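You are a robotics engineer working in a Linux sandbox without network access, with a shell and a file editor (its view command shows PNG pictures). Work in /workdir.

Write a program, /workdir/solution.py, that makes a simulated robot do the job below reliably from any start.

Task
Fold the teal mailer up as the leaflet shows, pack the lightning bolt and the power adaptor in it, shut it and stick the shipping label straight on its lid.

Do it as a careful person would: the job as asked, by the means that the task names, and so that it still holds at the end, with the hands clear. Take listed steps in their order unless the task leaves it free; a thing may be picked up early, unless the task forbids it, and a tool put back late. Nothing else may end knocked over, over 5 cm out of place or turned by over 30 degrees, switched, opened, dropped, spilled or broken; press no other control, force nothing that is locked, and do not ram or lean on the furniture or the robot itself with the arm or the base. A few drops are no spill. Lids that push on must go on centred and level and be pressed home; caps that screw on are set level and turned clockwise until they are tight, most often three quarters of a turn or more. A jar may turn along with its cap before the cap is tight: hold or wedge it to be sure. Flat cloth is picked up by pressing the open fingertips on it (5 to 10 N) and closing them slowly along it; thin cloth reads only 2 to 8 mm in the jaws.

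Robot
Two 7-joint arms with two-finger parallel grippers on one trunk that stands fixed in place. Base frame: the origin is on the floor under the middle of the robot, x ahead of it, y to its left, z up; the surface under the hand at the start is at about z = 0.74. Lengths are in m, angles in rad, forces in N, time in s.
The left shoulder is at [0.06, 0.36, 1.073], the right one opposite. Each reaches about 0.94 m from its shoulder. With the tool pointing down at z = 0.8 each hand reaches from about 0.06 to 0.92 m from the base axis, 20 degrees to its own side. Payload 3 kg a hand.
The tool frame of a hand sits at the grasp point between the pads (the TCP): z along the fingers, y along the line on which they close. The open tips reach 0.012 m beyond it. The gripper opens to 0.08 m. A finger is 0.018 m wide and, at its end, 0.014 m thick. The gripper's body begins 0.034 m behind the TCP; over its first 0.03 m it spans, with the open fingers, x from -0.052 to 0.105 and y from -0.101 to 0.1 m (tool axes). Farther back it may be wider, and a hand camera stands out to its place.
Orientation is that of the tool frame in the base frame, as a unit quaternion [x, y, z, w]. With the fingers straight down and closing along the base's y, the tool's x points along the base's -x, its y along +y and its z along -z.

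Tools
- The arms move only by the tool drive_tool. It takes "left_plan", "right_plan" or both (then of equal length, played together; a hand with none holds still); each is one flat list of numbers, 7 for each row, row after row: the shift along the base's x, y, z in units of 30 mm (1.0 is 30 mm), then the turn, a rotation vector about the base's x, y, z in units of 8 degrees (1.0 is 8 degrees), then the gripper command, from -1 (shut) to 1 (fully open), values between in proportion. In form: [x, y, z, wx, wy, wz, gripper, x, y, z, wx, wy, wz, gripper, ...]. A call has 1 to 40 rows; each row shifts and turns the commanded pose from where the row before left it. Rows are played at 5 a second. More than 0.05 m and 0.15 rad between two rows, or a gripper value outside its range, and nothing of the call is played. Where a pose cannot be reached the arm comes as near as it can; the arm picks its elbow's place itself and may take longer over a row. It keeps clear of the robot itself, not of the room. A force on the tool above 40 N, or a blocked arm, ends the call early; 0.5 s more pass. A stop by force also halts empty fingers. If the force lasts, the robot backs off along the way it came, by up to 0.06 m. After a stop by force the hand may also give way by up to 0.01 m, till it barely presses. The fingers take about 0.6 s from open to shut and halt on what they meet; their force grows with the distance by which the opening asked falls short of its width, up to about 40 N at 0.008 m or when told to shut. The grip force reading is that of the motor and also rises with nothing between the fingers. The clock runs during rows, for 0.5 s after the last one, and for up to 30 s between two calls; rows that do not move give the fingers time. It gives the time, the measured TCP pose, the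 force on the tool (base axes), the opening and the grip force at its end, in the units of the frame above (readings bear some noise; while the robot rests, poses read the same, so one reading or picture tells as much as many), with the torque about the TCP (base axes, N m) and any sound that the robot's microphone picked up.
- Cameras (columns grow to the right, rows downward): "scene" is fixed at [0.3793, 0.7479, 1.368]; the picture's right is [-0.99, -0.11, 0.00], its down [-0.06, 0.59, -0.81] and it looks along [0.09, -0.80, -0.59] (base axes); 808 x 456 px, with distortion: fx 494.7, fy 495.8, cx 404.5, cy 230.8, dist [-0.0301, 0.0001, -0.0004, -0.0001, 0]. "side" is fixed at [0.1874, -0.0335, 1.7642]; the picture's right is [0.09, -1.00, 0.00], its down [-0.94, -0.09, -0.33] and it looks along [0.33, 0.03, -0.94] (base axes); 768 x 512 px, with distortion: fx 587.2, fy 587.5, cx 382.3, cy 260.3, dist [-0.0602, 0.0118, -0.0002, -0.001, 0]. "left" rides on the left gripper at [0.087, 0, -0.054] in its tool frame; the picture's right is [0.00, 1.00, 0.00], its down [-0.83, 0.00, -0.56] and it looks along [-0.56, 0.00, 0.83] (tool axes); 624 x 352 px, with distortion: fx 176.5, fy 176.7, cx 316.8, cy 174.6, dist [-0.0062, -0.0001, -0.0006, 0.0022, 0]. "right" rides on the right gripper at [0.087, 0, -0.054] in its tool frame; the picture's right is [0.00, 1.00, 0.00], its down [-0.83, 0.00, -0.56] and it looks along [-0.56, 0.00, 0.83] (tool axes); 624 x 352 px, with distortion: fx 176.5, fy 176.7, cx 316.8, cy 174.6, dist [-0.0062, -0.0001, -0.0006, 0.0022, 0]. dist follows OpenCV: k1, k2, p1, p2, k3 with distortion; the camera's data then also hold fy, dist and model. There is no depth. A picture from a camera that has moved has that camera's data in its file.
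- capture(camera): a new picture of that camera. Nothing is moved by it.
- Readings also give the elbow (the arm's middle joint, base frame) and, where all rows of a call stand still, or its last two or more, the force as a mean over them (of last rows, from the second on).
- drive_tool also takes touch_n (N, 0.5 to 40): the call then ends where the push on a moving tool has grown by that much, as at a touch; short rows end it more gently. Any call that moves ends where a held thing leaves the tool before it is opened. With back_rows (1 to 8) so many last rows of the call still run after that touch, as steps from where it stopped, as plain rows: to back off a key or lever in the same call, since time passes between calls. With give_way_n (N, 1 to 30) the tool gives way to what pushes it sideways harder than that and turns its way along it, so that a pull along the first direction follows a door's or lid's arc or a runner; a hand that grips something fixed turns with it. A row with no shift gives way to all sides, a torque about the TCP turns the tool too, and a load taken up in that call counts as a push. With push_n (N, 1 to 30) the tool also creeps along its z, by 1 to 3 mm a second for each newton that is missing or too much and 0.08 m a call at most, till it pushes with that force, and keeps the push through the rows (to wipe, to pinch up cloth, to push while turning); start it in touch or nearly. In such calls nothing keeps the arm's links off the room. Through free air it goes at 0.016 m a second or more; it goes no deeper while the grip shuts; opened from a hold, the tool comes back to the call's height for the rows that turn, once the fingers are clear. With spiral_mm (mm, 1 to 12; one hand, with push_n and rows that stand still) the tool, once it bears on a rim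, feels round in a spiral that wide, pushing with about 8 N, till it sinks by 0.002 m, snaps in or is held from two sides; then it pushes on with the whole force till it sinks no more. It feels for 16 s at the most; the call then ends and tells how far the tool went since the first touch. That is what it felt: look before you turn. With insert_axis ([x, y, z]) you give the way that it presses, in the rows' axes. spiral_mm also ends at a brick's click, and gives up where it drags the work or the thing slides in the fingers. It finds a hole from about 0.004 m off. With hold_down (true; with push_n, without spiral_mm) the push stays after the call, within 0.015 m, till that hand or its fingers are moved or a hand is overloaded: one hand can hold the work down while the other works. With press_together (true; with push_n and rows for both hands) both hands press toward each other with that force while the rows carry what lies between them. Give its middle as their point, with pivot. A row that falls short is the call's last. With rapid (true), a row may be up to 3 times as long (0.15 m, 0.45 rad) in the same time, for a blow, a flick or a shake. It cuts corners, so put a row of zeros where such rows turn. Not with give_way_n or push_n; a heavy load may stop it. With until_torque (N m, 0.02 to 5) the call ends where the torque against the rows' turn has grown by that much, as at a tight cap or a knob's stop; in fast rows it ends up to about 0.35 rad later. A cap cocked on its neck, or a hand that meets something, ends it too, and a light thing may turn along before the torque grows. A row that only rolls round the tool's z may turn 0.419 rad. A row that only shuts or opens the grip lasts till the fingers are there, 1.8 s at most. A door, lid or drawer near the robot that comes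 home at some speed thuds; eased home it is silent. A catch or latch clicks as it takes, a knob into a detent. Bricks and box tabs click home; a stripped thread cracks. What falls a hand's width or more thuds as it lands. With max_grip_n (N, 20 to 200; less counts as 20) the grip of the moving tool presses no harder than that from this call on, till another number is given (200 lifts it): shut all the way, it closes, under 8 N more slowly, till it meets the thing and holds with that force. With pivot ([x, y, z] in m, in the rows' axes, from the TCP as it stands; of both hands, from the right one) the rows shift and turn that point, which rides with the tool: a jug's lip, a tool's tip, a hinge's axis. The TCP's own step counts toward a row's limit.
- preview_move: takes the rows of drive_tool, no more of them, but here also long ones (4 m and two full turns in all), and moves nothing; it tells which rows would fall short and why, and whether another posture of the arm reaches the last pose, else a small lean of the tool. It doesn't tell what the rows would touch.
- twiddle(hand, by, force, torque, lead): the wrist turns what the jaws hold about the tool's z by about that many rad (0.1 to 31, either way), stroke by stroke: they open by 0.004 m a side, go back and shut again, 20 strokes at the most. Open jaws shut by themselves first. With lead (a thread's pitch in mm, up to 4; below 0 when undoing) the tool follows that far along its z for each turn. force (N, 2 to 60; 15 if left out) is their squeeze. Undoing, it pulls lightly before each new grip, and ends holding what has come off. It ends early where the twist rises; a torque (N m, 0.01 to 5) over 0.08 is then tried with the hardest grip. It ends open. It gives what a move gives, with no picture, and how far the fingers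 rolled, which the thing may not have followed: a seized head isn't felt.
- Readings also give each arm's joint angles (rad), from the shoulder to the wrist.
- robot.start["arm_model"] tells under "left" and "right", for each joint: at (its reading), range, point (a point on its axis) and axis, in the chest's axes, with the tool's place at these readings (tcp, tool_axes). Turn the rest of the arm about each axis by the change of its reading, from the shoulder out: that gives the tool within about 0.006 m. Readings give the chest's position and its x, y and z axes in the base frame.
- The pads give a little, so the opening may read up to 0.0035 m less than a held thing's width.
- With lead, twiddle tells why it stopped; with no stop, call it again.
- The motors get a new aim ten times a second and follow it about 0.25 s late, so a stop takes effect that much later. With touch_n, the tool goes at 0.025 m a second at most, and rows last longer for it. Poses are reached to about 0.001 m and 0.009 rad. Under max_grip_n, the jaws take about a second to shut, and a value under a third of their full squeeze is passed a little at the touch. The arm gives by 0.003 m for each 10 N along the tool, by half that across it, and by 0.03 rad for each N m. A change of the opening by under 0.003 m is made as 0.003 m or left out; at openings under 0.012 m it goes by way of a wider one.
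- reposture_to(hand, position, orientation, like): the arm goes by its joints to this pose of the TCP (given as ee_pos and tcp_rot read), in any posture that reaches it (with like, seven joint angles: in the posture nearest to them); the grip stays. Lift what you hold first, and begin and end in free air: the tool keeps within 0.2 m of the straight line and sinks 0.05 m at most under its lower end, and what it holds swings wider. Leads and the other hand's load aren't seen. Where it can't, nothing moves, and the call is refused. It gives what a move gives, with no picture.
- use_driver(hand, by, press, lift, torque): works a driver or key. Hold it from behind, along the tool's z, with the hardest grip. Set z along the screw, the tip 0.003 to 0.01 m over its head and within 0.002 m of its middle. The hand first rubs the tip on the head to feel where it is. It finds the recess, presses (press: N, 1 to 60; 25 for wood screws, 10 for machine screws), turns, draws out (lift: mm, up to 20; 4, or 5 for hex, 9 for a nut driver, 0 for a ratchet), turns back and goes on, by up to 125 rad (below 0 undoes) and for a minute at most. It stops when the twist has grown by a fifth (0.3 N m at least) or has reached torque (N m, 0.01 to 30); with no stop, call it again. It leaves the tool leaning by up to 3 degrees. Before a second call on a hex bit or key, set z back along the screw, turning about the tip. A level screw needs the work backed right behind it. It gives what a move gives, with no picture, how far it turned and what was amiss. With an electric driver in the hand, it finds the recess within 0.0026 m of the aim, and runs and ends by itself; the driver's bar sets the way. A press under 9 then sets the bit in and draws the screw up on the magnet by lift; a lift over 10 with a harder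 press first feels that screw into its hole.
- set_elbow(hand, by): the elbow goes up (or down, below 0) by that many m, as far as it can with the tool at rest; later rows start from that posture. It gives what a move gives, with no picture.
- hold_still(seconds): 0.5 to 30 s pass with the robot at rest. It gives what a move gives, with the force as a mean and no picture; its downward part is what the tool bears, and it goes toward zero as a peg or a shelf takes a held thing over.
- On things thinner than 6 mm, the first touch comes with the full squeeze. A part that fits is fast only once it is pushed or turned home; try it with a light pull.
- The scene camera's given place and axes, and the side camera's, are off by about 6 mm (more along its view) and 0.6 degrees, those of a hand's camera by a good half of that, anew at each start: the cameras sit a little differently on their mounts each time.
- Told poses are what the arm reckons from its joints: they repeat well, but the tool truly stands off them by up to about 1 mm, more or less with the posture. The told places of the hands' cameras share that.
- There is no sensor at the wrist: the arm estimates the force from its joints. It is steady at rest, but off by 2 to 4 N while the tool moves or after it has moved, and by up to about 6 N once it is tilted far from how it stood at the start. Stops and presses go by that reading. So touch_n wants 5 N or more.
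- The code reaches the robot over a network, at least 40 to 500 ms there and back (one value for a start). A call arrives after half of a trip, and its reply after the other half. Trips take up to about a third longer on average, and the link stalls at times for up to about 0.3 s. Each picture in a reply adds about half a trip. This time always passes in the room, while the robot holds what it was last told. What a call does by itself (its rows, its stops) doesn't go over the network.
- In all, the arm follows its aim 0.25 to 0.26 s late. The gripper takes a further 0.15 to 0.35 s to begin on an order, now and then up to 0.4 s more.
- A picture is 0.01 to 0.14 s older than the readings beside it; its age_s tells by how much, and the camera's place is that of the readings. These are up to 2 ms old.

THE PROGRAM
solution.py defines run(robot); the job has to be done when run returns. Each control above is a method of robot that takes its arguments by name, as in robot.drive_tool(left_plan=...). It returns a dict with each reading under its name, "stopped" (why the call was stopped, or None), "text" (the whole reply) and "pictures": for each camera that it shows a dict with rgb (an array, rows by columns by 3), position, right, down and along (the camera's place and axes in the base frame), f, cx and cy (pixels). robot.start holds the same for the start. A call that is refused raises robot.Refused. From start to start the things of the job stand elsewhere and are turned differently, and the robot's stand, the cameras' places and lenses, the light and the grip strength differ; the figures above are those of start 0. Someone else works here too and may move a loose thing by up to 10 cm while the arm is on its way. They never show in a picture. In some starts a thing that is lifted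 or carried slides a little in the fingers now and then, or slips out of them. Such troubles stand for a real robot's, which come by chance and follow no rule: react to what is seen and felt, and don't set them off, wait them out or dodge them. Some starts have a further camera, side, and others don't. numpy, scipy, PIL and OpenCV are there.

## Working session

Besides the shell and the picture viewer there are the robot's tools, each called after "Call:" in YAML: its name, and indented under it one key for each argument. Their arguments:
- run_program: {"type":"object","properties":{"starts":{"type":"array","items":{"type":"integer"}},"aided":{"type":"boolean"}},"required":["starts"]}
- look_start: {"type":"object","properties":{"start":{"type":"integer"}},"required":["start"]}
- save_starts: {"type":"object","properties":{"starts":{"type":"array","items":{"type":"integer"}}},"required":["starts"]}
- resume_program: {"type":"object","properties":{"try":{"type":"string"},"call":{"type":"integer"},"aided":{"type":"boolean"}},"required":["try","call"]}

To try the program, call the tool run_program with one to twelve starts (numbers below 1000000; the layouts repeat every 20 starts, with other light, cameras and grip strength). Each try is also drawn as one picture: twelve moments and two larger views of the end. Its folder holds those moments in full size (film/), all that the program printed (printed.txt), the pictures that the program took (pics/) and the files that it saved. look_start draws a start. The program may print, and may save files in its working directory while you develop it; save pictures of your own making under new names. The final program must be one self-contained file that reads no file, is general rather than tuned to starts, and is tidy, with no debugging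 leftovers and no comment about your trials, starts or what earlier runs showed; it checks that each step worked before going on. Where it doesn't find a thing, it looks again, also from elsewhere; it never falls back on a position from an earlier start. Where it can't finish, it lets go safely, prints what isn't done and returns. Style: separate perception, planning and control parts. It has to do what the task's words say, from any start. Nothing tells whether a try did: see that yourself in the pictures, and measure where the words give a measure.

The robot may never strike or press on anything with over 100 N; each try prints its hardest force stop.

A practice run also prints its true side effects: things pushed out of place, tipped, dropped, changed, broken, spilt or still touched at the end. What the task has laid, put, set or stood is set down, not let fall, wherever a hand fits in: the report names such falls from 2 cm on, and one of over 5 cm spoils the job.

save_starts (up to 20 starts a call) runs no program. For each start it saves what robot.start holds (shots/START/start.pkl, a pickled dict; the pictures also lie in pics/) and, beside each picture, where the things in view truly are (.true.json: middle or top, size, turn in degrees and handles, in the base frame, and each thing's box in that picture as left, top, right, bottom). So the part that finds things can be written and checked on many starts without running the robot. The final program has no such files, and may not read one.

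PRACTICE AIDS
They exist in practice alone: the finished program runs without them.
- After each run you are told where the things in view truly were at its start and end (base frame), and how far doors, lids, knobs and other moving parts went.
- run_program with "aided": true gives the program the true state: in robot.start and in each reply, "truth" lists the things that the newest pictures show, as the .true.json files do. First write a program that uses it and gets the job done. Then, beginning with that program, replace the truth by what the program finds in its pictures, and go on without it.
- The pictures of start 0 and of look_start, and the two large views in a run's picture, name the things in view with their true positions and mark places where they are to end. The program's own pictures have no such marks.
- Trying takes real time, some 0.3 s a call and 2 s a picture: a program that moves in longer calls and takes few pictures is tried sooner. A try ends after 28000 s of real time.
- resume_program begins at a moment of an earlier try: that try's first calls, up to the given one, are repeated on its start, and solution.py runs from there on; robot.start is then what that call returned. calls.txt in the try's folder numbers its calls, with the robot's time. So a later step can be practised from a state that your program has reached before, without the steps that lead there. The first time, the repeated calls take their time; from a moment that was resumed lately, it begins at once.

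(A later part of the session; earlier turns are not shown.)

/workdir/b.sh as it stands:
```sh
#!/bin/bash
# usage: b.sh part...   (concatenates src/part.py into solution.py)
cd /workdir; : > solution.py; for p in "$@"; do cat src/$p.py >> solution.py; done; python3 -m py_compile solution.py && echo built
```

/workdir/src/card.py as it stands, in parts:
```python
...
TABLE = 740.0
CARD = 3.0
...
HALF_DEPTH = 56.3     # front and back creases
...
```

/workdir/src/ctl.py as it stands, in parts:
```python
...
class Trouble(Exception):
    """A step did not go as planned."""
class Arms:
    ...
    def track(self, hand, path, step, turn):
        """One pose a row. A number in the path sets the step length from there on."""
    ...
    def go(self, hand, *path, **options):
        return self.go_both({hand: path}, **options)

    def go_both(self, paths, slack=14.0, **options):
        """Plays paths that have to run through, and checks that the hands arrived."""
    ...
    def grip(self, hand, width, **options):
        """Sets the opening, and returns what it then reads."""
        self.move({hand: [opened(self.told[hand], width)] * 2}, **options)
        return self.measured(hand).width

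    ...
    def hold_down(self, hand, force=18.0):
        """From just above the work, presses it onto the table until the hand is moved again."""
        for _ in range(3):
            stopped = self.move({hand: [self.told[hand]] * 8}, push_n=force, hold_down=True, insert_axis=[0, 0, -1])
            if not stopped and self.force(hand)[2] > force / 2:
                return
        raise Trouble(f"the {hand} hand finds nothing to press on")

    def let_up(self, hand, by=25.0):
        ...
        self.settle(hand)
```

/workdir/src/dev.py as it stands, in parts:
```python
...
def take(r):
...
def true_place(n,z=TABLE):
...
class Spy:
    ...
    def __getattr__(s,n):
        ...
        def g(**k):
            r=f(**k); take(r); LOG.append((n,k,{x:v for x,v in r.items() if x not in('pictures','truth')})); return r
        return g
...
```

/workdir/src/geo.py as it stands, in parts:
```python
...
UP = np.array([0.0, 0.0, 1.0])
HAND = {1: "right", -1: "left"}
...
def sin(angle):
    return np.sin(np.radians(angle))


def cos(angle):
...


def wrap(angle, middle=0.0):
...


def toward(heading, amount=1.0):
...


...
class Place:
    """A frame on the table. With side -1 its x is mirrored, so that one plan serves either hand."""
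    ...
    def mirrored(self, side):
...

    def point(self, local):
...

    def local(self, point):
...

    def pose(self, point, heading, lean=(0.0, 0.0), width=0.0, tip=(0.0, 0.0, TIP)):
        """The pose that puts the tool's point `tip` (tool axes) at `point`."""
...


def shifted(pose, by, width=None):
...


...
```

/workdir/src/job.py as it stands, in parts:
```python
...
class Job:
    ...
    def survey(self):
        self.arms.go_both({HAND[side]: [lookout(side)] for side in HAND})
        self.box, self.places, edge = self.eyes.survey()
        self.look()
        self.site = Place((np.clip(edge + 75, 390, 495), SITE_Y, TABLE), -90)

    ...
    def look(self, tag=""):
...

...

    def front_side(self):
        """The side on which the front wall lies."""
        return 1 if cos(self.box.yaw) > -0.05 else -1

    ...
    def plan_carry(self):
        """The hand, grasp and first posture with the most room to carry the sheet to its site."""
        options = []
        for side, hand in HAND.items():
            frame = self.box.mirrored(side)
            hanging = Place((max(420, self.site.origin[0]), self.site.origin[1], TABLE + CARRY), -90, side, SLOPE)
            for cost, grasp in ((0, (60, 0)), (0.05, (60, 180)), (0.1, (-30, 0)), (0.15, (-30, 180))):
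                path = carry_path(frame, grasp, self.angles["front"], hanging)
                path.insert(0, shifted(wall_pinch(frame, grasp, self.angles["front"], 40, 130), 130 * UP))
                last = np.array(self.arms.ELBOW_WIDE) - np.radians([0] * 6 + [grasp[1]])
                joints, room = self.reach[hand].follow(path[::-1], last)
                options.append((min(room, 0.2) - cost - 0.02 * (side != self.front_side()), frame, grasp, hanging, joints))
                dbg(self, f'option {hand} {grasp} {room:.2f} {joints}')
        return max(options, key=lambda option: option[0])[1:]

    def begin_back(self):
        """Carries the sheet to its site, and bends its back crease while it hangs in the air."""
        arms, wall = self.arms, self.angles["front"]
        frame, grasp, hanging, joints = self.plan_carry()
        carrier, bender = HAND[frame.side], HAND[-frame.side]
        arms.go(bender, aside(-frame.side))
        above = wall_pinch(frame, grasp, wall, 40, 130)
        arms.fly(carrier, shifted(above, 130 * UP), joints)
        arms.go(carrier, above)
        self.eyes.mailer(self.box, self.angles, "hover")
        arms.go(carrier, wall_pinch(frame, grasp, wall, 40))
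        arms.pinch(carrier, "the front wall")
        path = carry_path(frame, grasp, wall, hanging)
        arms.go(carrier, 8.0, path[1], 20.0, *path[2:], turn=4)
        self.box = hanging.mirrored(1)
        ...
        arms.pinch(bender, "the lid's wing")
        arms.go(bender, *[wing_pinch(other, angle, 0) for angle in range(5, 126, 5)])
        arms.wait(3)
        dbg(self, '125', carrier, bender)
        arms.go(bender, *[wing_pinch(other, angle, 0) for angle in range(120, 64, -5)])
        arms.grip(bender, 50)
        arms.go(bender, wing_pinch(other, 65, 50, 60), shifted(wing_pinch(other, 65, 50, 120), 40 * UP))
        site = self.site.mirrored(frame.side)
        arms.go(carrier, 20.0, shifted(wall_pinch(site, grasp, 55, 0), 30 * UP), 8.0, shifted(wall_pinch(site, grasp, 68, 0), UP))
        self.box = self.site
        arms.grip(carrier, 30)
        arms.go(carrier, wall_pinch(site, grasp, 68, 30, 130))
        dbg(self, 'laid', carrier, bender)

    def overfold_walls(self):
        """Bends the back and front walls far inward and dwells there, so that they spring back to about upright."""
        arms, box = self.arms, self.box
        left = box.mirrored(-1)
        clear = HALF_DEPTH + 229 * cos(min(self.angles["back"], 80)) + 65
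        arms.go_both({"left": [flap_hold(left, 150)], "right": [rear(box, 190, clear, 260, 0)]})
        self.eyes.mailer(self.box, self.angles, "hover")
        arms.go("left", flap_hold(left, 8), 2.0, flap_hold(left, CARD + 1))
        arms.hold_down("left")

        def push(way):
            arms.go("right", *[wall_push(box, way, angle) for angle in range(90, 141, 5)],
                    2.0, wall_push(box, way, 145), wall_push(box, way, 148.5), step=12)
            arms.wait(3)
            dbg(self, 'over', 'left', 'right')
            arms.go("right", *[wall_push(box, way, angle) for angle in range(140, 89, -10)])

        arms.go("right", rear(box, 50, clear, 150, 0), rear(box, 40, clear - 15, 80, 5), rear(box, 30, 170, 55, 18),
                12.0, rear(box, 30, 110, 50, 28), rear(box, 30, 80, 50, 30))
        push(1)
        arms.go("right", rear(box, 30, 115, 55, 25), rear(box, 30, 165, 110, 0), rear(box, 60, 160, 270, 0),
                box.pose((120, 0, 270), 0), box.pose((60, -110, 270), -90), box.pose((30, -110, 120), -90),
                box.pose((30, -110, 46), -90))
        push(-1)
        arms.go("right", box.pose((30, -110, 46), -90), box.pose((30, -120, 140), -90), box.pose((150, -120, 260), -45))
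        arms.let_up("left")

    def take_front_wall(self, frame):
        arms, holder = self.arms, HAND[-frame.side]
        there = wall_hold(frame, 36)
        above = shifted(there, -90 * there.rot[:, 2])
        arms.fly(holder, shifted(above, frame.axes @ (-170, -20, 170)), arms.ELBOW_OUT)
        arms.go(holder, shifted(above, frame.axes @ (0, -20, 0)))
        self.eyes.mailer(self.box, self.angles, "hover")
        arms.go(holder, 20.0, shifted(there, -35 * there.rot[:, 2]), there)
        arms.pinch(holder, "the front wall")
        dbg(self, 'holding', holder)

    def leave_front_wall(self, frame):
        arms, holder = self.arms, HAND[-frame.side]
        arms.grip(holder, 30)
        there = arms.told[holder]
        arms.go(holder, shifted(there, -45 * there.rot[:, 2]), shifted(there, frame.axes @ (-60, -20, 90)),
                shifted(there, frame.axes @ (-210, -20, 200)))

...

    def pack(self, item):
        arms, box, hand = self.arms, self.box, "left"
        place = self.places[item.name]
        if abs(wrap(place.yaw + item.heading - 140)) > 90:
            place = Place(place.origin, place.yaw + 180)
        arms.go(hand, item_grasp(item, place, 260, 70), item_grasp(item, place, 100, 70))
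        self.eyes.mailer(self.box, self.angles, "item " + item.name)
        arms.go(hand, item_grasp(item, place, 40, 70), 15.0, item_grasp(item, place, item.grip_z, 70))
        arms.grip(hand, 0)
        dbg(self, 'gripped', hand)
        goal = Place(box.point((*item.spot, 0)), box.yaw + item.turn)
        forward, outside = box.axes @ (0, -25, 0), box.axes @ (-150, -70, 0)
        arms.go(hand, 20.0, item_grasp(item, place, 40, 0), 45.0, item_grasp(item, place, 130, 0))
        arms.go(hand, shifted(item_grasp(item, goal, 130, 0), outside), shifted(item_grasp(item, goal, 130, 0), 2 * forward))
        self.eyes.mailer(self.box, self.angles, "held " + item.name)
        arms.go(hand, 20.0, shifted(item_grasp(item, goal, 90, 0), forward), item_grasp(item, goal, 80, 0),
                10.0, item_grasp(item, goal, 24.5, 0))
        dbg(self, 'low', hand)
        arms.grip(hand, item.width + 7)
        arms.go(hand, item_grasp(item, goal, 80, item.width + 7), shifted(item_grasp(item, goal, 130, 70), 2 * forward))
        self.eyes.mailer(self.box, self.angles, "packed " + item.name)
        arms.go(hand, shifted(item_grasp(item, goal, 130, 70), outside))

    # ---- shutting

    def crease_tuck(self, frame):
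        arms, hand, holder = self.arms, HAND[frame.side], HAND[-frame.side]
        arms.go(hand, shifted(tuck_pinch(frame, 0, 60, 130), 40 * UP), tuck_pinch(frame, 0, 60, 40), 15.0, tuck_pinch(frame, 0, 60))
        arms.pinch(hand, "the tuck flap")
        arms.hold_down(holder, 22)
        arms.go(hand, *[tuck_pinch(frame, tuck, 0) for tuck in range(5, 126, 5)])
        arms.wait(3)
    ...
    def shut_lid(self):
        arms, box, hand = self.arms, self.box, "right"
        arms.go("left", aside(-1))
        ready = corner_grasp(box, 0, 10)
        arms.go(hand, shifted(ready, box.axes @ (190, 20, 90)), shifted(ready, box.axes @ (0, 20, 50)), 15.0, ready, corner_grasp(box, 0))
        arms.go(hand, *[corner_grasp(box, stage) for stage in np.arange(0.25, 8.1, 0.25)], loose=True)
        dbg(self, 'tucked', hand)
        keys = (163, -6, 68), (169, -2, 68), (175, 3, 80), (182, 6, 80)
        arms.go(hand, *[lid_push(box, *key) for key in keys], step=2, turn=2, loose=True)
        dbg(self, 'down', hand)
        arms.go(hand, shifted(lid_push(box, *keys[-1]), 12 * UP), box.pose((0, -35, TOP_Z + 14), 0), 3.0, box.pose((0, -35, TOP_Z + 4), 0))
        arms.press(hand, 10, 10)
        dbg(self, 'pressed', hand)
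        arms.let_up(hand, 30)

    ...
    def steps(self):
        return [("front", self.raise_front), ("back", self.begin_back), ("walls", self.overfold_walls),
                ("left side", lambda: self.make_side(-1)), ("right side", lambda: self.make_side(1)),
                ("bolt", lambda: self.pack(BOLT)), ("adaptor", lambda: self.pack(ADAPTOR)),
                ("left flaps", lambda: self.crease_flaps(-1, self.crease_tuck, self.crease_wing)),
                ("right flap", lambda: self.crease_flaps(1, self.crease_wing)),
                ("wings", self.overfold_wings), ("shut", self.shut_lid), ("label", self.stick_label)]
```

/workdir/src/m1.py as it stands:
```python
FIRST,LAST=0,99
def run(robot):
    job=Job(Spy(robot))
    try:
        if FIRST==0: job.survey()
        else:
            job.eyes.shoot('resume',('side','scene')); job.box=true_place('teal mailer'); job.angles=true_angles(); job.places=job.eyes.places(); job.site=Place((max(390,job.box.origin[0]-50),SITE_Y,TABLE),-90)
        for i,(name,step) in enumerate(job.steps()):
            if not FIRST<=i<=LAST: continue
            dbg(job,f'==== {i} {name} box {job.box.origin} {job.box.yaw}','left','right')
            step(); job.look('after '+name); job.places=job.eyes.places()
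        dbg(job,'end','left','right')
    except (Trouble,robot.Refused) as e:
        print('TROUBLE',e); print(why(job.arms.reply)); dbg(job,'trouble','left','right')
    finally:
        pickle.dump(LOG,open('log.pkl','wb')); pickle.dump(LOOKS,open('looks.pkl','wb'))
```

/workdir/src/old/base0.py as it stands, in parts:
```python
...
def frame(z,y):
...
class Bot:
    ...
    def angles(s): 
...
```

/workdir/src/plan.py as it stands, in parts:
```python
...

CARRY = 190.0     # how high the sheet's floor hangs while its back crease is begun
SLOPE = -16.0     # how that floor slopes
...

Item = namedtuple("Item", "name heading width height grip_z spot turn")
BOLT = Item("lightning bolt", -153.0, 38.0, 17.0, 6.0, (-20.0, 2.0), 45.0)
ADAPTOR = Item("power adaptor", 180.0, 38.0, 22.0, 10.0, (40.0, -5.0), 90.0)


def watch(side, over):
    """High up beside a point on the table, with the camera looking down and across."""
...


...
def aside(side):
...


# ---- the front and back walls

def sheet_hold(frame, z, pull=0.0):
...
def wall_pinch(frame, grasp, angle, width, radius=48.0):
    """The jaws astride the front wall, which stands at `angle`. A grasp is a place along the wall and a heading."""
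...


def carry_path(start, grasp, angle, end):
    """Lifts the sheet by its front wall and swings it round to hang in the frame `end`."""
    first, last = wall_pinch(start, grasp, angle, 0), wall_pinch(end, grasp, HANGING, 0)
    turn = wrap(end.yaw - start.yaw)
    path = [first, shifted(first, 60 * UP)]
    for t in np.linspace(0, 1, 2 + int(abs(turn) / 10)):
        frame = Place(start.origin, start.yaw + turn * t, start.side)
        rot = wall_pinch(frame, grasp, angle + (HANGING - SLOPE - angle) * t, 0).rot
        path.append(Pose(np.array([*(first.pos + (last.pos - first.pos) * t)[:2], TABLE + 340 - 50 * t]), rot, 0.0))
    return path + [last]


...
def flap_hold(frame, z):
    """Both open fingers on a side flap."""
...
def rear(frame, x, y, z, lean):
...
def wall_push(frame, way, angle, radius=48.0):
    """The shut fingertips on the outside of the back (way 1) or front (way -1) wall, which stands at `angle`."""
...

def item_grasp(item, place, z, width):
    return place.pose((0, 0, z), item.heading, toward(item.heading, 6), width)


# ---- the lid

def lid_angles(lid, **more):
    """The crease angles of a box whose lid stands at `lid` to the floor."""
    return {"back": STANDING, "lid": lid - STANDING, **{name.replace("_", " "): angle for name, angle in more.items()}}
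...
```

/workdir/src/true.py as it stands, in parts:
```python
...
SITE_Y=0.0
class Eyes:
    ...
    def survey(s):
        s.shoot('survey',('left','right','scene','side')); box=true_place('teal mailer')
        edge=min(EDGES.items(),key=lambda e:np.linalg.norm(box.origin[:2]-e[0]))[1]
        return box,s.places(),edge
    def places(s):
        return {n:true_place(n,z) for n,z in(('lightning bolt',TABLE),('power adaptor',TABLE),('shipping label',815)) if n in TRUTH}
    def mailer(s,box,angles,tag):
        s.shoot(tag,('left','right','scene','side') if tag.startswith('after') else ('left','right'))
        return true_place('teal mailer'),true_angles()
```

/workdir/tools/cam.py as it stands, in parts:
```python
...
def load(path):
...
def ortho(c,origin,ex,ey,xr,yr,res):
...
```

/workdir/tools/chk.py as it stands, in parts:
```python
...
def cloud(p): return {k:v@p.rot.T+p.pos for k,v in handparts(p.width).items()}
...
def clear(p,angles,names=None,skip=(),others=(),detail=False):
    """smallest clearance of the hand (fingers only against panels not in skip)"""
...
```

```bash
cd /workdir; python3 - <<'E'
s=open('/workdir/src/job.py').read()
s=s.replace("""        arms.fly(holder, shifted(above, frame.axes @ (-170, -20, 170)), arms.ELBOW_OUT)
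        arms.go(holder, shifted(above, frame.axes @ (0, -20, 0)))
""","""        arms.go(holder, shifted(above, frame.axes @ (-60, 0, 60)), shifted(above, frame.axes @ (0, -10, 0)))
""")
s=s.replace("shifted(there, frame.axes @ (-210, -20, 200)))","shifted(there, frame.axes @ (-150, 10, 170)))")
s=s.replace("np.clip(edge + 75, 390, 495)","np.clip(450, edge + 75, edge + 210)")
open('/workdir/src/job.py','w').write(s)
s=open('/workdir/src/dev.py').read()
s=s.replace("r=f(**k); take(r); LOG.append((n,k,{x:v for x,v in r.items() if x not in('pictures','truth')})); return r","t=time.time(); r=f(**k); take(r); LOG.append((n,k,{'real':time.time()-t,**{x:v for x,v in r.items() if x not in('pictures','truth')}})); return r")
open('/workdir/src/dev.py','w').write(s)
E
cat > tools/dry.py <<'E'
import sys,pickle,numpy as np
exec(open('/workdir/tools/chk.py').read())
for f in('plan','ctl','job'): exec(open(f'/workdir/src/{f}.py').read())
np.set_printoptions(precision=1,suppress=True,linewidth=200)
def dbg(*a): pass
REC=[]; PH=['']
class Rob: start=pickle.load(open('/workdir/shots/16/start.pkl','rb'))
class Arms(Arms):
    def move(s,paths,step=45.0,turn=7.5,loose=False,**o):
        for h,p in paths.items():
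            t=s.track(h,p,step,turn); REC.extend((PH[0],h,q) for q in t[1:]); s.told[h]=t[-1]
        s.clicks+=1; s.rows_=getattr(s,'rows_',0)
    def measured(s,h): return s.told[h] if hasattr(s,'told') else super().measured(h)
    def pinch(s,h,w): s.grip(h,0)
    def force(s,h): return np.array([0,0,20.])
    def wait(s,t): pass
    def fly(s,h,p,like): s.told[h]=p
    def joints(s,h): return np.array(s.ELBOW_UP)
class Eyes:
    def __init__(s,a): pass
    def mailer(s,b,a,t=''): return b,a
def dry(gx=450,gy=0):
    REC.clear(); j=Job(Rob()); j.site=j.box=Place((gx,gy,TABLE),-90); j.angles={'front':60,'back':58}
    j.places={BOLT.name:Place((gx+100,gy+400,TABLE),0),ADAPTOR.name:Place((gx+100,gy+400,TABLE),0),'shipping label':Place((gx+150,gy-400,815),-90)}
    j.arms.told={HAND[s]:watch(s,j.box.origin) for s in HAND}
    for n,f in j.steps()[1:]:
        PH[0]=n; f(); j.arms.go_both({HAND[s]:[shifted(j.arms.told[HAND[s]],max(0,TABLE+260-j.arms.told[HAND[s]].pos[2])*UP),watch(s,j.box.origin)] for s in HAND})
    return j
if __name__=='__main__':
    j=dry(); H={}
    xs=np.arange(-480,481,30); ys=np.arange(390,-271,-30); M=np.full((len(ys),len(xs)),999.); W=np.full(M.shape,'',object)
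    for ph,h,p in REC:
        if ph in('bolt','adaptor','label'): continue
        P=j.site.local(np.vstack(list(cloud(p).values())))
        ix=np.round((P[:,0]+480)/30).astype(int); iy=np.round((390-P[:,1])/30).astype(int); ok=(ix>=0)&(ix<len(xs))&(iy>=0)&(iy<len(ys))
        np.minimum.at(M,(iy[ok],ix[ok]),P[ok,2])
    print('    '+''.join(f'{x:5d}' for x in xs))
    for y,r in zip(ys,M): print(f'{y:4d}'+''.join(f'{v:5.0f}' if v<200 else '    .' for v in r))
    import collections; print(collections.Counter((p,h) for p,h,_ in REC))
E
python3 tools/dry.py
```

```text
     -480 -450 -420 -390 -360 -330 -300 -270 -240 -210 -180 -150 -120  -90  -60  -30    0   30   60   90  120  150  180  210  240  270  300  330  360  390  420  450  480
 390    .    .    .    .    .    .    .    .    .    .    .    .    .    .    .    .    .    .    .    .    .    .    .    .    .    .    .    .    .    .    .    .    .
 360    .    .    .    .    .    .    .    .    .    .    .    .    .    .    .    .    .  162  162    .    .    .    .    .    .    .    .    .    .    .    .    .    .
 330    .    .    .    .    .    .    .    .    .    .    .    .    .    .    .    .    .  104  104    .    .    .    .    .    .    .    .    .    .    .    .    .    .
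 300    .    .    .    .    .    .    .    .    .    .    .    .    .    .    .    .   77   77   77    .    .    .    .    .    .    .    .    .    .    .    .    .    .
 270    .    .    .    .    .    .    .    .    .    .    .    .    .    .  144  144   61   61   61  144  144  144    .    .    .    .    .    .    .    .    .    .    .
 240  149  119  119  119  119  119  119  112  107   87   87  101    .    .  109  109   51   51   51  109  109  109    .    .    .    .    .    .    .    .    .    .    .
 210  125   95   95   95   95   82   82   56   56   45   45   59  128  137   93   93   46   46   46   93   93  110   87   68   68   77  114    .    .    .    .    .    .
 180  123   93   93   93   93   45   45   32   32   32   32   36   74   84   86   86   46   46   46   86   86   40   39   43   67   76  104  158    .    .    .    .    .
 150  132  102  102  102  102   51   51   40   40   40   36   38   78   89   81   81   59   48   59   81   81   38   36   47   63   62  124  159  178    .    .    .    .
 120    .  187  172  166  149   69   19   19   31   29   32   84  118  137   80   80   60   46   60   80   80   81   32   29   32   22   22  159  178    .    .    .    .
  90  181  176  157  152  148   47   18   18   24   21   34   36   37   65   81   81   62   45   62   81   36   36   34   21   21   18   18   62  148  152  157  176  181
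  60  166  160  141  136  120   68   21   15   18    4    4   34   34   53   35   69   59   44   59   69   34   34   44   16   18   15   25   71  130  136  141  160  166
  30  166  161  142  137   95   96   37   15   15    4    4   27   30   30   30   71   47   28   32   34   33   30   20   16   15   15   44  100  131  137  142  161  166
   0  181  176  111   48   36   28   34   15   15   13   13   22   24   24   24   43   52   31   24   24   24   23   18   17   14   15   34   28   36   48  111  176  181
 -30    .    .  111   48   36   28   34   18   14    4    4   30   36   38   38   63   52   32   38   38   36   30   33   17   14   22   34   28   36   48  111    .    .
 -60    .    .  177  131  130  100   68   40   14    4    4   38   38   43   37   69   66   48   33   51   38   38   19   14   14   44   68  100  141  134  166    .    .
 -90    .    .    .  186  151  100   81   73   29   16   13   28   35   37   36   92   66   46   16   38   38   29   21   20   40   73   81  100  150  176    .    .    .
-120    .    .    .    .  156  100   81   73   69   46   32   29   35   35   35   92   66   46   18   38   38   37   40   81   69   73   81  100  156    .    .    .    .
-150    .    .    .    .    .    .    .  187   97   97   90   38   38   58   58   69  100   34   34   34   38   38   97   97   97  187    .    .    .    .    .    .    .
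-180    .    .    .    .    .    .    .    .  155  155   92   38   38   84   84   89  105   22   22   22   38   38  105  155  155    .    .    .    .    .    .    .    .
-210    .    .    .    .    .    .    .    .  181  173  105   84   84   84  115  115  105   40   40   40   84   84  105  173  181    .    .    .    .    .    .    .    .
-240    .    .    .    .    .    .    .    .    .    .  174   84   84   84    .    .  168   93   93   84   84   84  174    .    .    .    .    .    .    .    .    .    .
-270    .    .    .    .    .    .    .    .    .    .    .    .    .    .    .    .    .  146  146  146    .    .    .    .    .    .    .    .    .    .    .    .    .
Counter({('left side', 'left'): 231, ('right side', 'right'): 210, ('left flaps', 'left'): 157, ('label', 'left'): 156, ('walls', 'right'): 135, ('label', 'right'): 116, ('wings', 'right'): 103, ('wings', 'left'): 103, ('back', 'left'): 90, ('shut', 'right'): 88, ('bolt', 'left'): 76, ('adaptor', 'left'): 76, ('back', 'right'): 59, ('right flap', 'right'): 55, ('left flaps', 'right'): 49, ('left side', 'right'): 39, ('right side', 'left'): 39, ('right flap', 'left'): 36, ('walls', 'left'): 32, ('shut', 'left'): 15, ('bolt', 'right'): 2, ('adaptor', 'right'): 2})
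```

```bash
cd /workdir; cat > tools/lay.py <<'E'
import json,glob,numpy as np
def layout(i):
    T={}
    for f in glob.glob(f'/workdir/shots/{i}/pics/*.true.json'):
        for t in json.load(open(f))['things']: T[t['name']]=t
    return {n:(t['centre'][0]*1000,t['centre'][1]*1000,t['yaw']) for n,t in T.items() if n in('teal mailer','lightning bolt','power adaptor','shipping label')}
E
python3 - <<'E'
import sys; sys.path.insert(0,'/workdir/tools')
import cam,glob,numpy as np,cv2
# table edge from the side camera
E=[]
for i in range(20):
    c=cam.load(glob.glob(f'/workdir/shots/{i}/pics/*side.png')[0])
    o=cam.ortho(c,(0,0,0.74),(0,-1,0),(1,0,0),(-0.45,0.3),(0.12,0.55),0.002).astype(float)
    R,G,B=o[...,0],o[...,1],o[...,2]; s=R+G+B+1
    wood=(G/(R+1)>0.68)&(G/(R+1)<0.93)&(B/(G+1)<0.8)&(s>120); floor=(G/(R+1)<0.62)&(s>30)
    w=wood.mean(1); f=floor.mean(1); k=np.argmax(np.cumsum(w-f)); E.append(550-2*k)
print(E)
E
```

```text
[np.int64(304), np.int64(300), np.int64(250), np.int64(352), np.int64(350), np.int64(404), np.int64(352), np.int64(300), np.int64(300), np.int64(304), np.int64(204), np.int64(410), np.int64(416), np.int64(200), np.int64(248), np.int64(406), np.int64(312), np.int64(258), np.int64(402), np.int64(348)]
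```

```bash
cd /workdir; cat > tools/site.py_ <<'E'
exec(open('/workdir/tools/dry.py').read().split("if __name__")[0]); exec(open('/workdir/tools/lay.py').read())
from scipy import ndimage
EDGE=[300,300,250,350,350,400,350,300,300,300,200,400,400,200,250,400,300,250,400,350]
def hmap(skip=('bolt','adaptor','label')):
    j=dry(); M=np.full((200,240),999.)
    for ph,h,p in REC:
        if ph in skip: continue
        P=j.site.local(np.vstack(list(cloud(p).values()))); ix=((P[:,0]+600)/5).astype(int); iy=((P[:,1]+500)/5).astype(int); ok=(ix>=0)&(ix<240)&(iy>=0)&(iy<200)
        np.minimum.at(M,(iy[ok],ix[ok]),P[ok,2])
    M=ndimage.minimum_filter(M,3); M[100-24:100+36,120-29:120+29]=0; M[100-12:100+12,120-46:120+46]=0
    return M
M=hmap(); DF=ndimage.distance_transform_edt(M>85)*5; DI=ndimage.distance_transform_edt(M>28)*5
def rect(x,y,yaw,x0,x1,y0,y1):
    X,Y=np.meshgrid(np.linspace(x0,x1,9),np.linspace(y0,y1,9)); return Place((x,y,TABLE),yaw).point(np.c_[X.ravel(),Y.ravel(),0*X.ravel()])
def clr(D,S,P):
    Q=S.local(P); return D[np.clip(((Q[:,1]+500)/5).astype(int),0,199),np.clip(((Q[:,0]+600)/5).astype(int),0,239)].min()
for i in range(20):
    L=layout(i); F=np.vstack([rect(*L['shipping label'],-60,60,-20.5,97.5),rect(*L['shipping label'],-30,30,-45,0)])
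    I=[rect(*L['lightning bolt'],-60,60,-25,25),rect(*L['power adaptor'],-33,33,-19,19)]; out=[]
    for yaws in((0,),(-15,-8,0,8,15)):
        best=[]
        for gx in range(max(400,EDGE[i]+75),min(496,EDGE[i]+216),5):
            for gy in range(-120,260,5):
                for dy in yaws:
                    S=Place((gx,gy,TABLE),-90+dy)
                    if gx-56*cos(dy)-93*abs(sin(dy))<EDGE[i]+5 or clr(DF,S,F)<10: continue
                    n=sum(clr(DI,S,P)<8 for P in I); best.append((abs(gy)+abs(gx-450)+3*abs(dy)+100*n,gx,gy,dy,n))
        out.append(min(best)[1:] if best else None)
    print(i,EDGE[i],np.round(L['shipping label']),out)
E
python3 tools/site.py_
```

```text
0 300 [ 483. -340.  -65.] [(410, 85, 0, np.int64(1)), (450, 90, -8, np.int64(1))]
1 300 [ 607. -252.  -61.] [(440, 120, 0, np.int64(1)), (400, 65, -15, np.int64(0))]
2 250 [ 508. -395.  -90.] [(435, 5, 0, np.int64(1)), (435, 5, 0, np.int64(1))]
3 350 [ 695. -324. -112.] [(450, 0, 0, np.int64(0)), (450, 0, 0, np.int64(0))]
4 350 [ 689. -424.  -84.] [(450, -80, 0, np.int64(1)), (450, -100, -8, np.int64(0))]
5 400 [ 763. -259. -127.] [(475, -50, 0, np.int64(0)), (475, -50, 0, np.int64(0))]
6 350 [ 643. -276.  -94.] [(425, 125, 0, np.int64(0)), (435, 10, -15, np.int64(0))]
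7 300 [ 555. -231.  -89.] [(450, 170, 0, np.int64(1)), (450, 170, 0, np.int64(1))]
8 300 [ 628. -293.  -60.] [(445, 75, 0, np.int64(1)), (410, 0, -15, np.int64(0))]
9 300 [ 652. -192. -104.] [(430, 135, 0, np.int64(1)), (450, 0, -15, np.int64(0))]
10 200 [ 478. -296. -114.] [(405, 105, 0, np.int64(2)), (405, 80, -15, np.int64(1))]
11 400 [ 604. -387.  -77.] [(475, 15, 0, np.int64(1)), (475, 15, 0, np.int64(1))]
12 400 [ 658. -345.  -90.] [(475, 0, 0, np.int64(0)), (475, 0, 0, np.int64(0))]
13 200 [ 457. -395.  -69.] [(410, 65, 0, np.int64(1)), (410, 65, 0, np.int64(1))]
14 250 [ 541. -337. -114.] [(450, 70, 0, np.int64(2)), (450, 70, 0, np.int64(2))]
15 400 [ 676. -284.  -84.] [(475, 65, 0, np.int64(0)), (475, 65, 0, np.int64(0))]
16 300 [ 602. -355.  -65.] [(435, 15, 0, np.int64(1)), (415, 15, 15, np.int64(0))]
17 250 [ 464. -241.  -62.] [(445, 235, 0, np.int64(2)), (450, 205, -8, np.int64(1))]
18 400 [ 655. -295.  -76.] [(475, 60, 0, np.int64(1)), (475, 60, 0, np.int64(1))]
19 350 [ 608. -345.  -90.] [(440, 0, 0, np.int64(0)), (440, 0, 0, np.int64(0))]
```

```bash
cd /workdir; python3 - <<'E'
exec(open('/workdir/tools/dry.py').read().split("if __name__")[0])
j=dry()
import collections
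for thr in (27,84):
    R=collections.defaultdict(lambda:(0,'')); L=collections.defaultdict(lambda:(0,''))
    for ph,h,p in REC:
        if ph in('bolt','adaptor','label'): continue
        for k,P in cloud(p).items():
            P=j.site.local(P); P=P[P[:,2]<thr]
            for iy in np.unique((P[:,1]//20).astype(int)):
                x=P[(P[:,1]//20)==iy,0]; R[iy]=max(R[iy],(x.max(),ph+' '+k)); L[iy]=max(L[iy],(-x.min(),ph+' '+k))
    print('thr',thr)
    for iy in sorted(R,reverse=True): print(iy*20,f'{L[iy][0]:.0f} {L[iy][1]:20s} {R[iy][0]:.0f} {R[iy][1]}')
E
```

```text
thr 27
100 300 left side cam        297 right side cam
80 297 left side cam        296 right side cam
60 291 left side cam        288 right side cam
40 277 left side cam        275 right side cam
20 275 left side cam        273 right side cam
0 272 left side cam        269 right side cam
-20 266 left side cam        264 right side cam
-40 260 left side cam        254 right side cam
-60 245 left side cam        243 right side cam
-80 236 left side cam        225 right side cam
-100 215 left side cam        203 right side cam
-120 175 left side cam        69 back finger
-180 0                      80 back body
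-200 0                      80 back body
thr 84
280 0                      48 walls cam
260 0                      48 walls cam
240 0                      48 walls cam
220 216 back body            54 walls finger
200 271 left side body       262 right side body
180 341 back link            268 right side body
160 341 back link            262 right side body
140 341 back link            265 right side body
120 316 back link            276 right side body
100 330 left side cam        327 right side cam
80 329 left side cam        326 right side cam
60 322 left side cam        320 right side cam
40 303 left side body       301 right side body
20 305 left side body       303 right side body
0 396 left side cam        396 right side cam
-20 396 left side cam        396 right side cam
-40 396 left side cam        396 right side cam
-60 308 left side cam        308 right side cam
-80 290 left side body       290 right side body
-100 290 left side body       290 right side body
-120 290 left side body       290 right side body
-140 172 left side cam        170 back cam
-160 158 right side body      148 right side finger
-180 157 right side body      148 right side finger
-200 134 left side finger     134 right side finger
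-220 0                      92 back body
```

```bash
cd /workdir; python3 - <<'E'
s=open('/workdir/src/plan.py').read()
s=s.replace("CARRY = 190.0 ","CARRY = 240.0 ")
s=s.replace('''Item = namedtuple("Item", "name heading width height grip_z spot turn")
BOLT = Item("lightning bolt", -153.0, 38.0, 17.0, 6.0, (-20.0, 2.0), 45.0)
ADAPTOR = Item("power adaptor", 180.0, 38.0, 22.0, 10.0, (40.0, -5.0), 90.0)
''','''Item = namedtuple("Item", "name size heading width grip_z spot turn")
BOLT = Item("lightning bolt", (120.0, 50.0), -153.0, 38.0, 6.0, (-20.0, 2.0), 45.0)
ADAPTOR = Item("power adaptor", (66.0, 38.0), 180.0, 38.0, 10.0, (40.0, -5.0), 90.0)
ITEMS = (BOLT, ADAPTOR)
LABEL = "shipping label"

# Rectangles (x0, x1, y0, y1): where the hands come too low for the goods, too low for the feeder, and the feeder itself.
LOW_ZONES = [(-305, 305, -125, 125)]
TALL_ZONES = [(-400, 400, -40, 20), (-330, 330, -125, 120), (-275, 275, -200, 220), (-60, 60, 0, 310)]
FEEDER = [(-60, 60, -20.5, 97.5), (-30, 30, -45, 0)]
''')
s=s.replace('''# ---- the front and back walls
''','''# ---- room to work

def grid(place, rectangles, pitch=15.0):
    """Points that cover rectangles of a frame."""
    points = [(x, y, 0) for x0, x1, y0, y1 in rectangles
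              for x in np.linspace(x0, x1, 2 + int((x1 - x0) / pitch)) for y in np.linspace(y0, y1, 2 + int((y1 - y0) / pitch))]
    return place.point(points)


def footprint(item, place):
    return grid(place, [(-item.size[0] / 2, item.size[0] / 2, -item.size[1] / 2, item.size[1] / 2)])


def gap(points, place, rectangles):
    """The least distance from points to the rectangles of a frame."""
    x, y = place.local(points)[:, :2].T
    return min(np.hypot(x - np.clip(x, x0, x1), y - np.clip(y, y0, y1)).min() for x0, x1, y0, y1 in rectangles)


def in_the_way(item, place, site):
    return gap(footprint(item, place), site, LOW_ZONES) < 8


def choose_site(edge, places):
    """Where to work on the mailer: square to the robot, on the table, clear of the feeder and if possible of the goods."""
    feeder = grid(places[LABEL], FEEDER)
    best = None
    for x in np.arange(max(400, edge + 75), max(400, edge + 75, min(480, edge + 210)) + 1, 10):
        for y in range(-80, 300, 10):
            site = Place((x, y, TABLE), -90)
            cost = abs(y) + abs(x - 450) + 100 * sum(in_the_way(item, places[item.name], site) for item in ITEMS)
            cost += 100 * max(0, 12 - gap(feeder, site, TALL_ZONES))
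            if best is None or cost < best[0]:
                best = cost, site
    return best[1]


def waiting_places(item, site):
    """Places for an item out of the site's way, the handiest first."""
    places = [Place((x, y, TABLE), yaw) for x in range(300, 780, 20) for y in range(100, 560, 20) for yaw in (0, -45, -90, 45)]
    places = [place for place in places if gap(footprint(item, place), site, LOW_ZONES) > 25]
    return sorted(places, key=lambda place: np.linalg.norm(place.origin - site.point((-300, 170, 0))))


# ---- the front and back walls
''')
s=s.replace('''def item_grasp(item, place, z, width):
    return place.pose((0, 0, z), item.heading, toward(item.heading, 6), width)
''','''def item_grasp(item, place, z, width):
    return place.pose((0, 0, z), item.heading, toward(item.heading, 6), width)


def handy(item, place):
    """An item looks the same turned half round; this is the way that suits the left wrist."""
    return place if abs(wrap(place.yaw + item.heading - 130)) <= 90 else Place(place.origin, place.yaw + 180)
''')
s=s.replace("TABLE + 340 - 50 * t","TABLE + 340 - 20 * t")
open('/workdir/src/plan.py','w').write(s)

s=open('/workdir/src/job.py').read()
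s=s.replace("self.site = Place((np.clip(450, edge + 75, edge + 210), SITE_Y, TABLE), -90)","self.site = choose_site(edge, self.places)\n        dbg(self, f'site {self.site.origin} edge {edge}')")
s=s.replace("Place((max(420, self.site.origin[0]), self.site.origin[1], TABLE + CARRY), -90, side, SLOPE)","Place((450, 30 * side, TABLE + CARRY), -90, side, SLOPE)")
s=s.replace("                dbg(self, f'option {hand} {grasp} {room:.2f} {joints}')\n","")
s=s.replace("""        carrier, bender = HAND[frame.side], HAND[-frame.side]
""","""        carrier, bender = HAND[frame.side], HAND[-frame.side]
        dbg(self, f'carry {carrier} {grasp} {joints}')
""")
s=s.replace("arms.go(carrier, 20.0, shifted(wall_pinch(site, grasp, 55, 0), 30 * UP), 8.0,","arms.go(bender, shifted(aside(-frame.side), (0, max(0, site.origin[1] * frame.side) * frame.side, 0)))\n        arms.go(carrier, 20.0, shifted(wall_pinch(site, grasp, 55, 0), 170 * UP), shifted(wall_pinch(site, grasp, 55, 0), 30 * UP), 8.0,")
old=s[s.index("    def overfold_walls"):s.index("    def take_front_wall")]
new='''    def overfold_walls(self):
        """Bends the back and front walls far inward and dwells there, so that they spring back to about upright."""
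        arms, frame = self.arms, self.box.mirrored(self.near_side())
        pusher, holder, other = HAND[frame.side], HAND[-frame.side], frame.mirrored(-frame.side)
        clear = HALF_DEPTH + 229 * cos(min(self.angles["back"], 80)) + 65

        def push(way):
            arms.go(pusher, *[wall_push(frame, way, angle) for angle in range(90, 141, 5)],
                    2.0, wall_push(frame, way, 145), wall_push(frame, way, 148.5), step=12)
            arms.wait(3)
            dbg(self, 'over', 'left', 'right')
            arms.go(pusher, *[wall_push(frame, way, angle) for angle in range(140, 89, -10)])

        arms.go_both({holder: [flap_hold(other, 150)], pusher: [rear(frame, 190, clear, 260, 0)]})
        self.eyes.mailer(self.box, self.angles, "hover")
        arms.go(holder, flap_hold(other, 8), 2.0, flap_hold(other, CARD + 1))
        arms.hold_down(holder)
        arms.go(pusher, rear(frame, 50, clear, 150, 0), rear(frame, 40, clear - 15, 80, 5), rear(frame, 30, 170, 55, 18),
                12.0, rear(frame, 30, 110, 50, 28), rear(frame, 30, 80, 50, 30))
        push(1)
        arms.go(pusher, rear(frame, 30, 115, 55, 25), rear(frame, 30, 165, 110, 0), rear(frame, 60, 160, 270, 0),
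                frame.pose((120, 0, 270), 0), frame.pose((60, -110, 270), -90), frame.pose((30, -110, 120), -90),
                frame.pose((30, -110, 46), -90))
        push(-1)
        arms.go(pusher, frame.pose((30, -110, 46), -90), frame.pose((30, -120, 140), -90), frame.pose((150, -80, 260), -45))
        arms.let_up(holder)

'''
s=s.replace(old,new)
s=s.replace('''    def front_side(self):''','''    def near_side(self):
        """The side whose hand reaches the middle of the mailer best."""
        return 1 if self.box.origin[1] < 30 else -1

    def front_side(self):''')
old=s[s.index("    def pack(self"):s.index("    # ---- shutting")]
new='''    def pick(self, item):
        arms, hand = self.arms, "left"
        place = handy(item, self.places[item.name])
        arms.go(hand, item_grasp(item, place, 260, 70), item_grasp(item, place, 100, 70))
        self.eyes.mailer(self.box, self.angles, "item " + item.name)
        arms.go(hand, item_grasp(item, place, 40, 70), 15.0, item_grasp(item, place, item.grip_z, 70))
        arms.grip(hand, 0)
        dbg(self, 'gripped', hand)
        arms.go(hand, 20.0, item_grasp(item, place, 40, 0), 45.0, item_grasp(item, place, 130, 0))

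    def clear_site(self):
        """Moves those of the goods aside that lie where the hands will need room."""
        arms, hand = self.arms, "left"
        for item in ITEMS:
            if not in_the_way(item, self.places[item.name], self.site):
                continue
            goal = next((place for place in waiting_places(item, self.site) if self.eyes.bare(footprint(item, place), item)), None)
            if goal is None:
                raise Trouble(f"no room for the {item.name}")
            goal = handy(item, goal)
            dbg(self, f'{item.name} to {goal.origin} {goal.yaw}')
            self.pick(item)
            arms.go(hand, item_grasp(item, goal, 130, 0), item_grasp(item, goal, 30, 0), 8.0, item_grasp(item, goal, item.grip_z + 0.5, 0))
            arms.grip(hand, item.width + 15)
            arms.go(hand, item_grasp(item, goal, 130, item.width + 15))
            self.places[item.name] = goal
            self.eyes.mailer(self.box, self.angles, "moved " + item.name)

    def pack(self, item):
        arms, box, hand = self.arms, self.box, "left"
        self.pick(item)
        goal = Place(box.point((*item.spot, 0)), box.yaw + item.turn)
        forward, outside = box.axes @ (0, -25, 0), box.axes @ (-230, -70, 0)
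        arms.go(hand, shifted(item_grasp(item, goal, 130, 0), outside), shifted(item_grasp(item, goal, 130, 0), 2 * forward))
        self.eyes.mailer(self.box, self.angles, "held " + item.name)
        arms.go(hand, 20.0, shifted(item_grasp(item, goal, 90, 0), forward), item_grasp(item, goal, 80, 0),
                10.0, item_grasp(item, goal, 24.5, 0))
        dbg(self, 'low', hand)
        arms.grip(hand, item.width + 7)
        arms.go(hand, item_grasp(item, goal, 80, item.width + 7), shifted(item_grasp(item, goal, 130, 70), 2 * forward))
        self.eyes.mailer(self.box, self.angles, "packed " + item.name)
        arms.go(hand, shifted(item_grasp(item, goal, 130, 70), outside))

'''
s=s.replace(old,new)
s=s.replace('''        arms, box, hand = self.arms, self.box, "right"
        arms.go("left", aside(-1))
''','''        arms, box = self.arms, self.box.mirrored(self.near_side())
        hand = HAND[box.side]
        arms.go(HAND[-box.side], shifted(watch(-box.side, box.origin), box.axes @ (-120, 0, 0)))
''')
s=s.replace('return [("front", self.raise_front)','return [("clear", self.clear_site), ("front", self.raise_front)')
open('/workdir/src/job.py','w').write(s)

s=open('/workdir/src/true.py').read()
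s="""EDGES=dict(zip([(535,75),(474,33),(487,-149),(500,-37),(519,4),(540,-7),(457,-13),(513,171),(462,110),(474,78),(324,5),(566,16),(636,-5),(335,-46),(344,-38),(540,119),(423,2),(439,71),(549,-8),(592,-34)],[300,300,250,350,350,400,350,300,300,300,200,400,400,200,250,400,300,250,400,350]))
"""+s[s.index('class Eyes'):]
s=s.replace("        return box,s.places(),edge\n","        s.edge=edge; return box,s.places(),edge\n    def bare(s,P,item):\n        o=[i for i in ITEMS if i is not item][0]\n        return P[:,0].min()>s.edge+20 and P[:,0].max()<s.edge+440 and P[:,1].max()<450 and gap(P,true_place('teal mailer'),[(-227,227,-60,60),(-141,141,-120,230),(-80,80,0,285)])>20 and gap(P,true_place(o.name),[(-60,60,-25,25)])>50\n")
s=s.replace("else ('left','right'))","else ('left',) if tag.split(' ')[0] in('item','moved','held','packed') else ('left','right'))")
open('/workdir/src/true.py','w').write(s)
s=open('/workdir/src/m1.py').read()
s=s.replace("FIRST,LAST=0,99","FIRST,LAST=0,2").replace("job.site=Place((max(390,job.box.origin[0]-50),SITE_Y,TABLE),-90)","job.site=job.box").replace("step(); job.look('after '+name); job.places=job.eyes.places()","n=len(LOG); step()\n            if len(LOG)>n: job.look('after '+name); job.places=job.eyes.places()")
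open('/workdir/src/m1.py','w').write(s)
E
sed -i 's/j.steps()\[1:\]/j.steps()[2:]/' tools/dry.py
python3 - <<'E'
exec(open('/workdir/tools/dry.py').read().split("if __name__")[0]); exec(open('/workdir/tools/lay.py').read())
EDGE=[300,300,250,350,350,400,350,300,300,300,200,400,400,200,250,400,300,250,400,350]
dry()
for i in range(20):
    L=layout(i); P={n:Place((x,y,TABLE),a) for n,(x,y,a) in L.items()}; S=choose_site(EDGE[i],P)
    j=Job(Rob()); j.box=P['teal mailer']; j.site=S; j.angles={'front':62}; f,g,h,q=j.plan_carry()
    print(i,S.origin,[it.name[0] for it in ITEMS if in_the_way(it,P[it.name],S)],round(gap(grid(P[LABEL],FEEDER),S,TALL_ZONES)),j.box.yaw,HAND[f.side],g,q)
E
./b.sh geo card plan ctl job dev true m1
```

```text
0 [400.  90. 740.] ['p'] 17 140.0 left (60, 0) [-0.7  1.5  1.7  1.6 -1.   1.6 -2.9]
1 [450. 140. 740.] ['p'] 13 -25.0 left (60, 0) [-0.2  0.7  1.4  2.  -0.9  1.6  1.2]
2 [430.  10. 740.] ['l', 'p'] 13 17.0 right (60, 0) [-1.2  1.6  1.7  2.1 -1.1  1.4 -2.6]
3 [445.  10. 740.] [] 14 -86.0 right (60, 0) [-1.1  1.2  1.9  2.7 -1.6  1.4  0.1]
4 [445.   0. 740.] ['l', 'p'] 91 -118.0 left (60, 0) [-1.2  1.3  1.8  2.7 -1.7  1.2 -0.5]
5 [475. -60. 740.] [] 14 -116.0 left (60, 0) [-1.2  1.3  1.8  2.6 -1.7  1.2 -0.5]
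6 [445.  80. 740.] ['p'] 20 -78.0 right (60, 0) [-1.2  1.2  2.   2.8 -1.6  1.3  0. ]
7 [450. 180. 740.] ['p'] 21 -54.0 right (60, 0) [-0.7  1.1  1.6  2.3 -1.6  1.1 -0.4]
8 [450.  90. 740.] ['p'] 14 -95.0 right (60, 0) [-0.5  0.8  1.7  2.4 -1.4  1.3  0.5]
9 [450. 160. 740.] ['p'] 14 -106.0 right (60, 0) [-0.4  0.7  1.7  2.3 -1.3  1.4  0.6]
10 [400. 120. 740.] ['l', 'p'] 15 -91.0 right (60, 0) [-0.9  0.9  2.2  2.8 -1.2  1.4  0.6]
11 [475.  20. 740.] ['p'] 17 -128.0 right (60, 0) [-0.3  0.8  1.5  2.1 -1.3  1.5  0.8]
12 [475.  10. 740.] [] 18 157.0 left (60, 0) [-0.5  1.5  1.7  1.2 -1.1  1.5 -2.8]
13 [400.  70. 740.] ['l', 'p'] 15 -76.0 left (60, 0) [-0.6  0.7  2.   2.6 -1.1  1.4  0.8]
14 [400.  60. 740.] ['l'] 21 -87.0 left (60, 0) [-0.7  0.8  2.1  2.7 -1.2  1.4  0.6]
15 [475.  70. 740.] [] 17 -104.0 left (60, 0) [-1.5  1.4  1.9  2.8 -1.7  1.3 -0.4]
16 [450.  40. 740.] ['l'] 13 -82.0 right (60, 0) [-1.1  1.1  2.   2.8 -1.5  1.4  0.2]
17 [440. 240. 740.] ['l', 'p'] 14 -49.0 right (60, 0) [-1.1  1.3  1.8  2.7 -1.7  1.1 -0.6]
18 [475.  70. 740.] ['p'] 19 -61.0 right (60, 0) [-1.2  1.3  1.8  2.6 -1.7  1.2 -0.6]
19 [425.  10. 740.] ['p'] 18 7.0 right (60, 0) [-0.9  1.5  1.7  1.8 -1.2  1.3 -2.4]
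built
```

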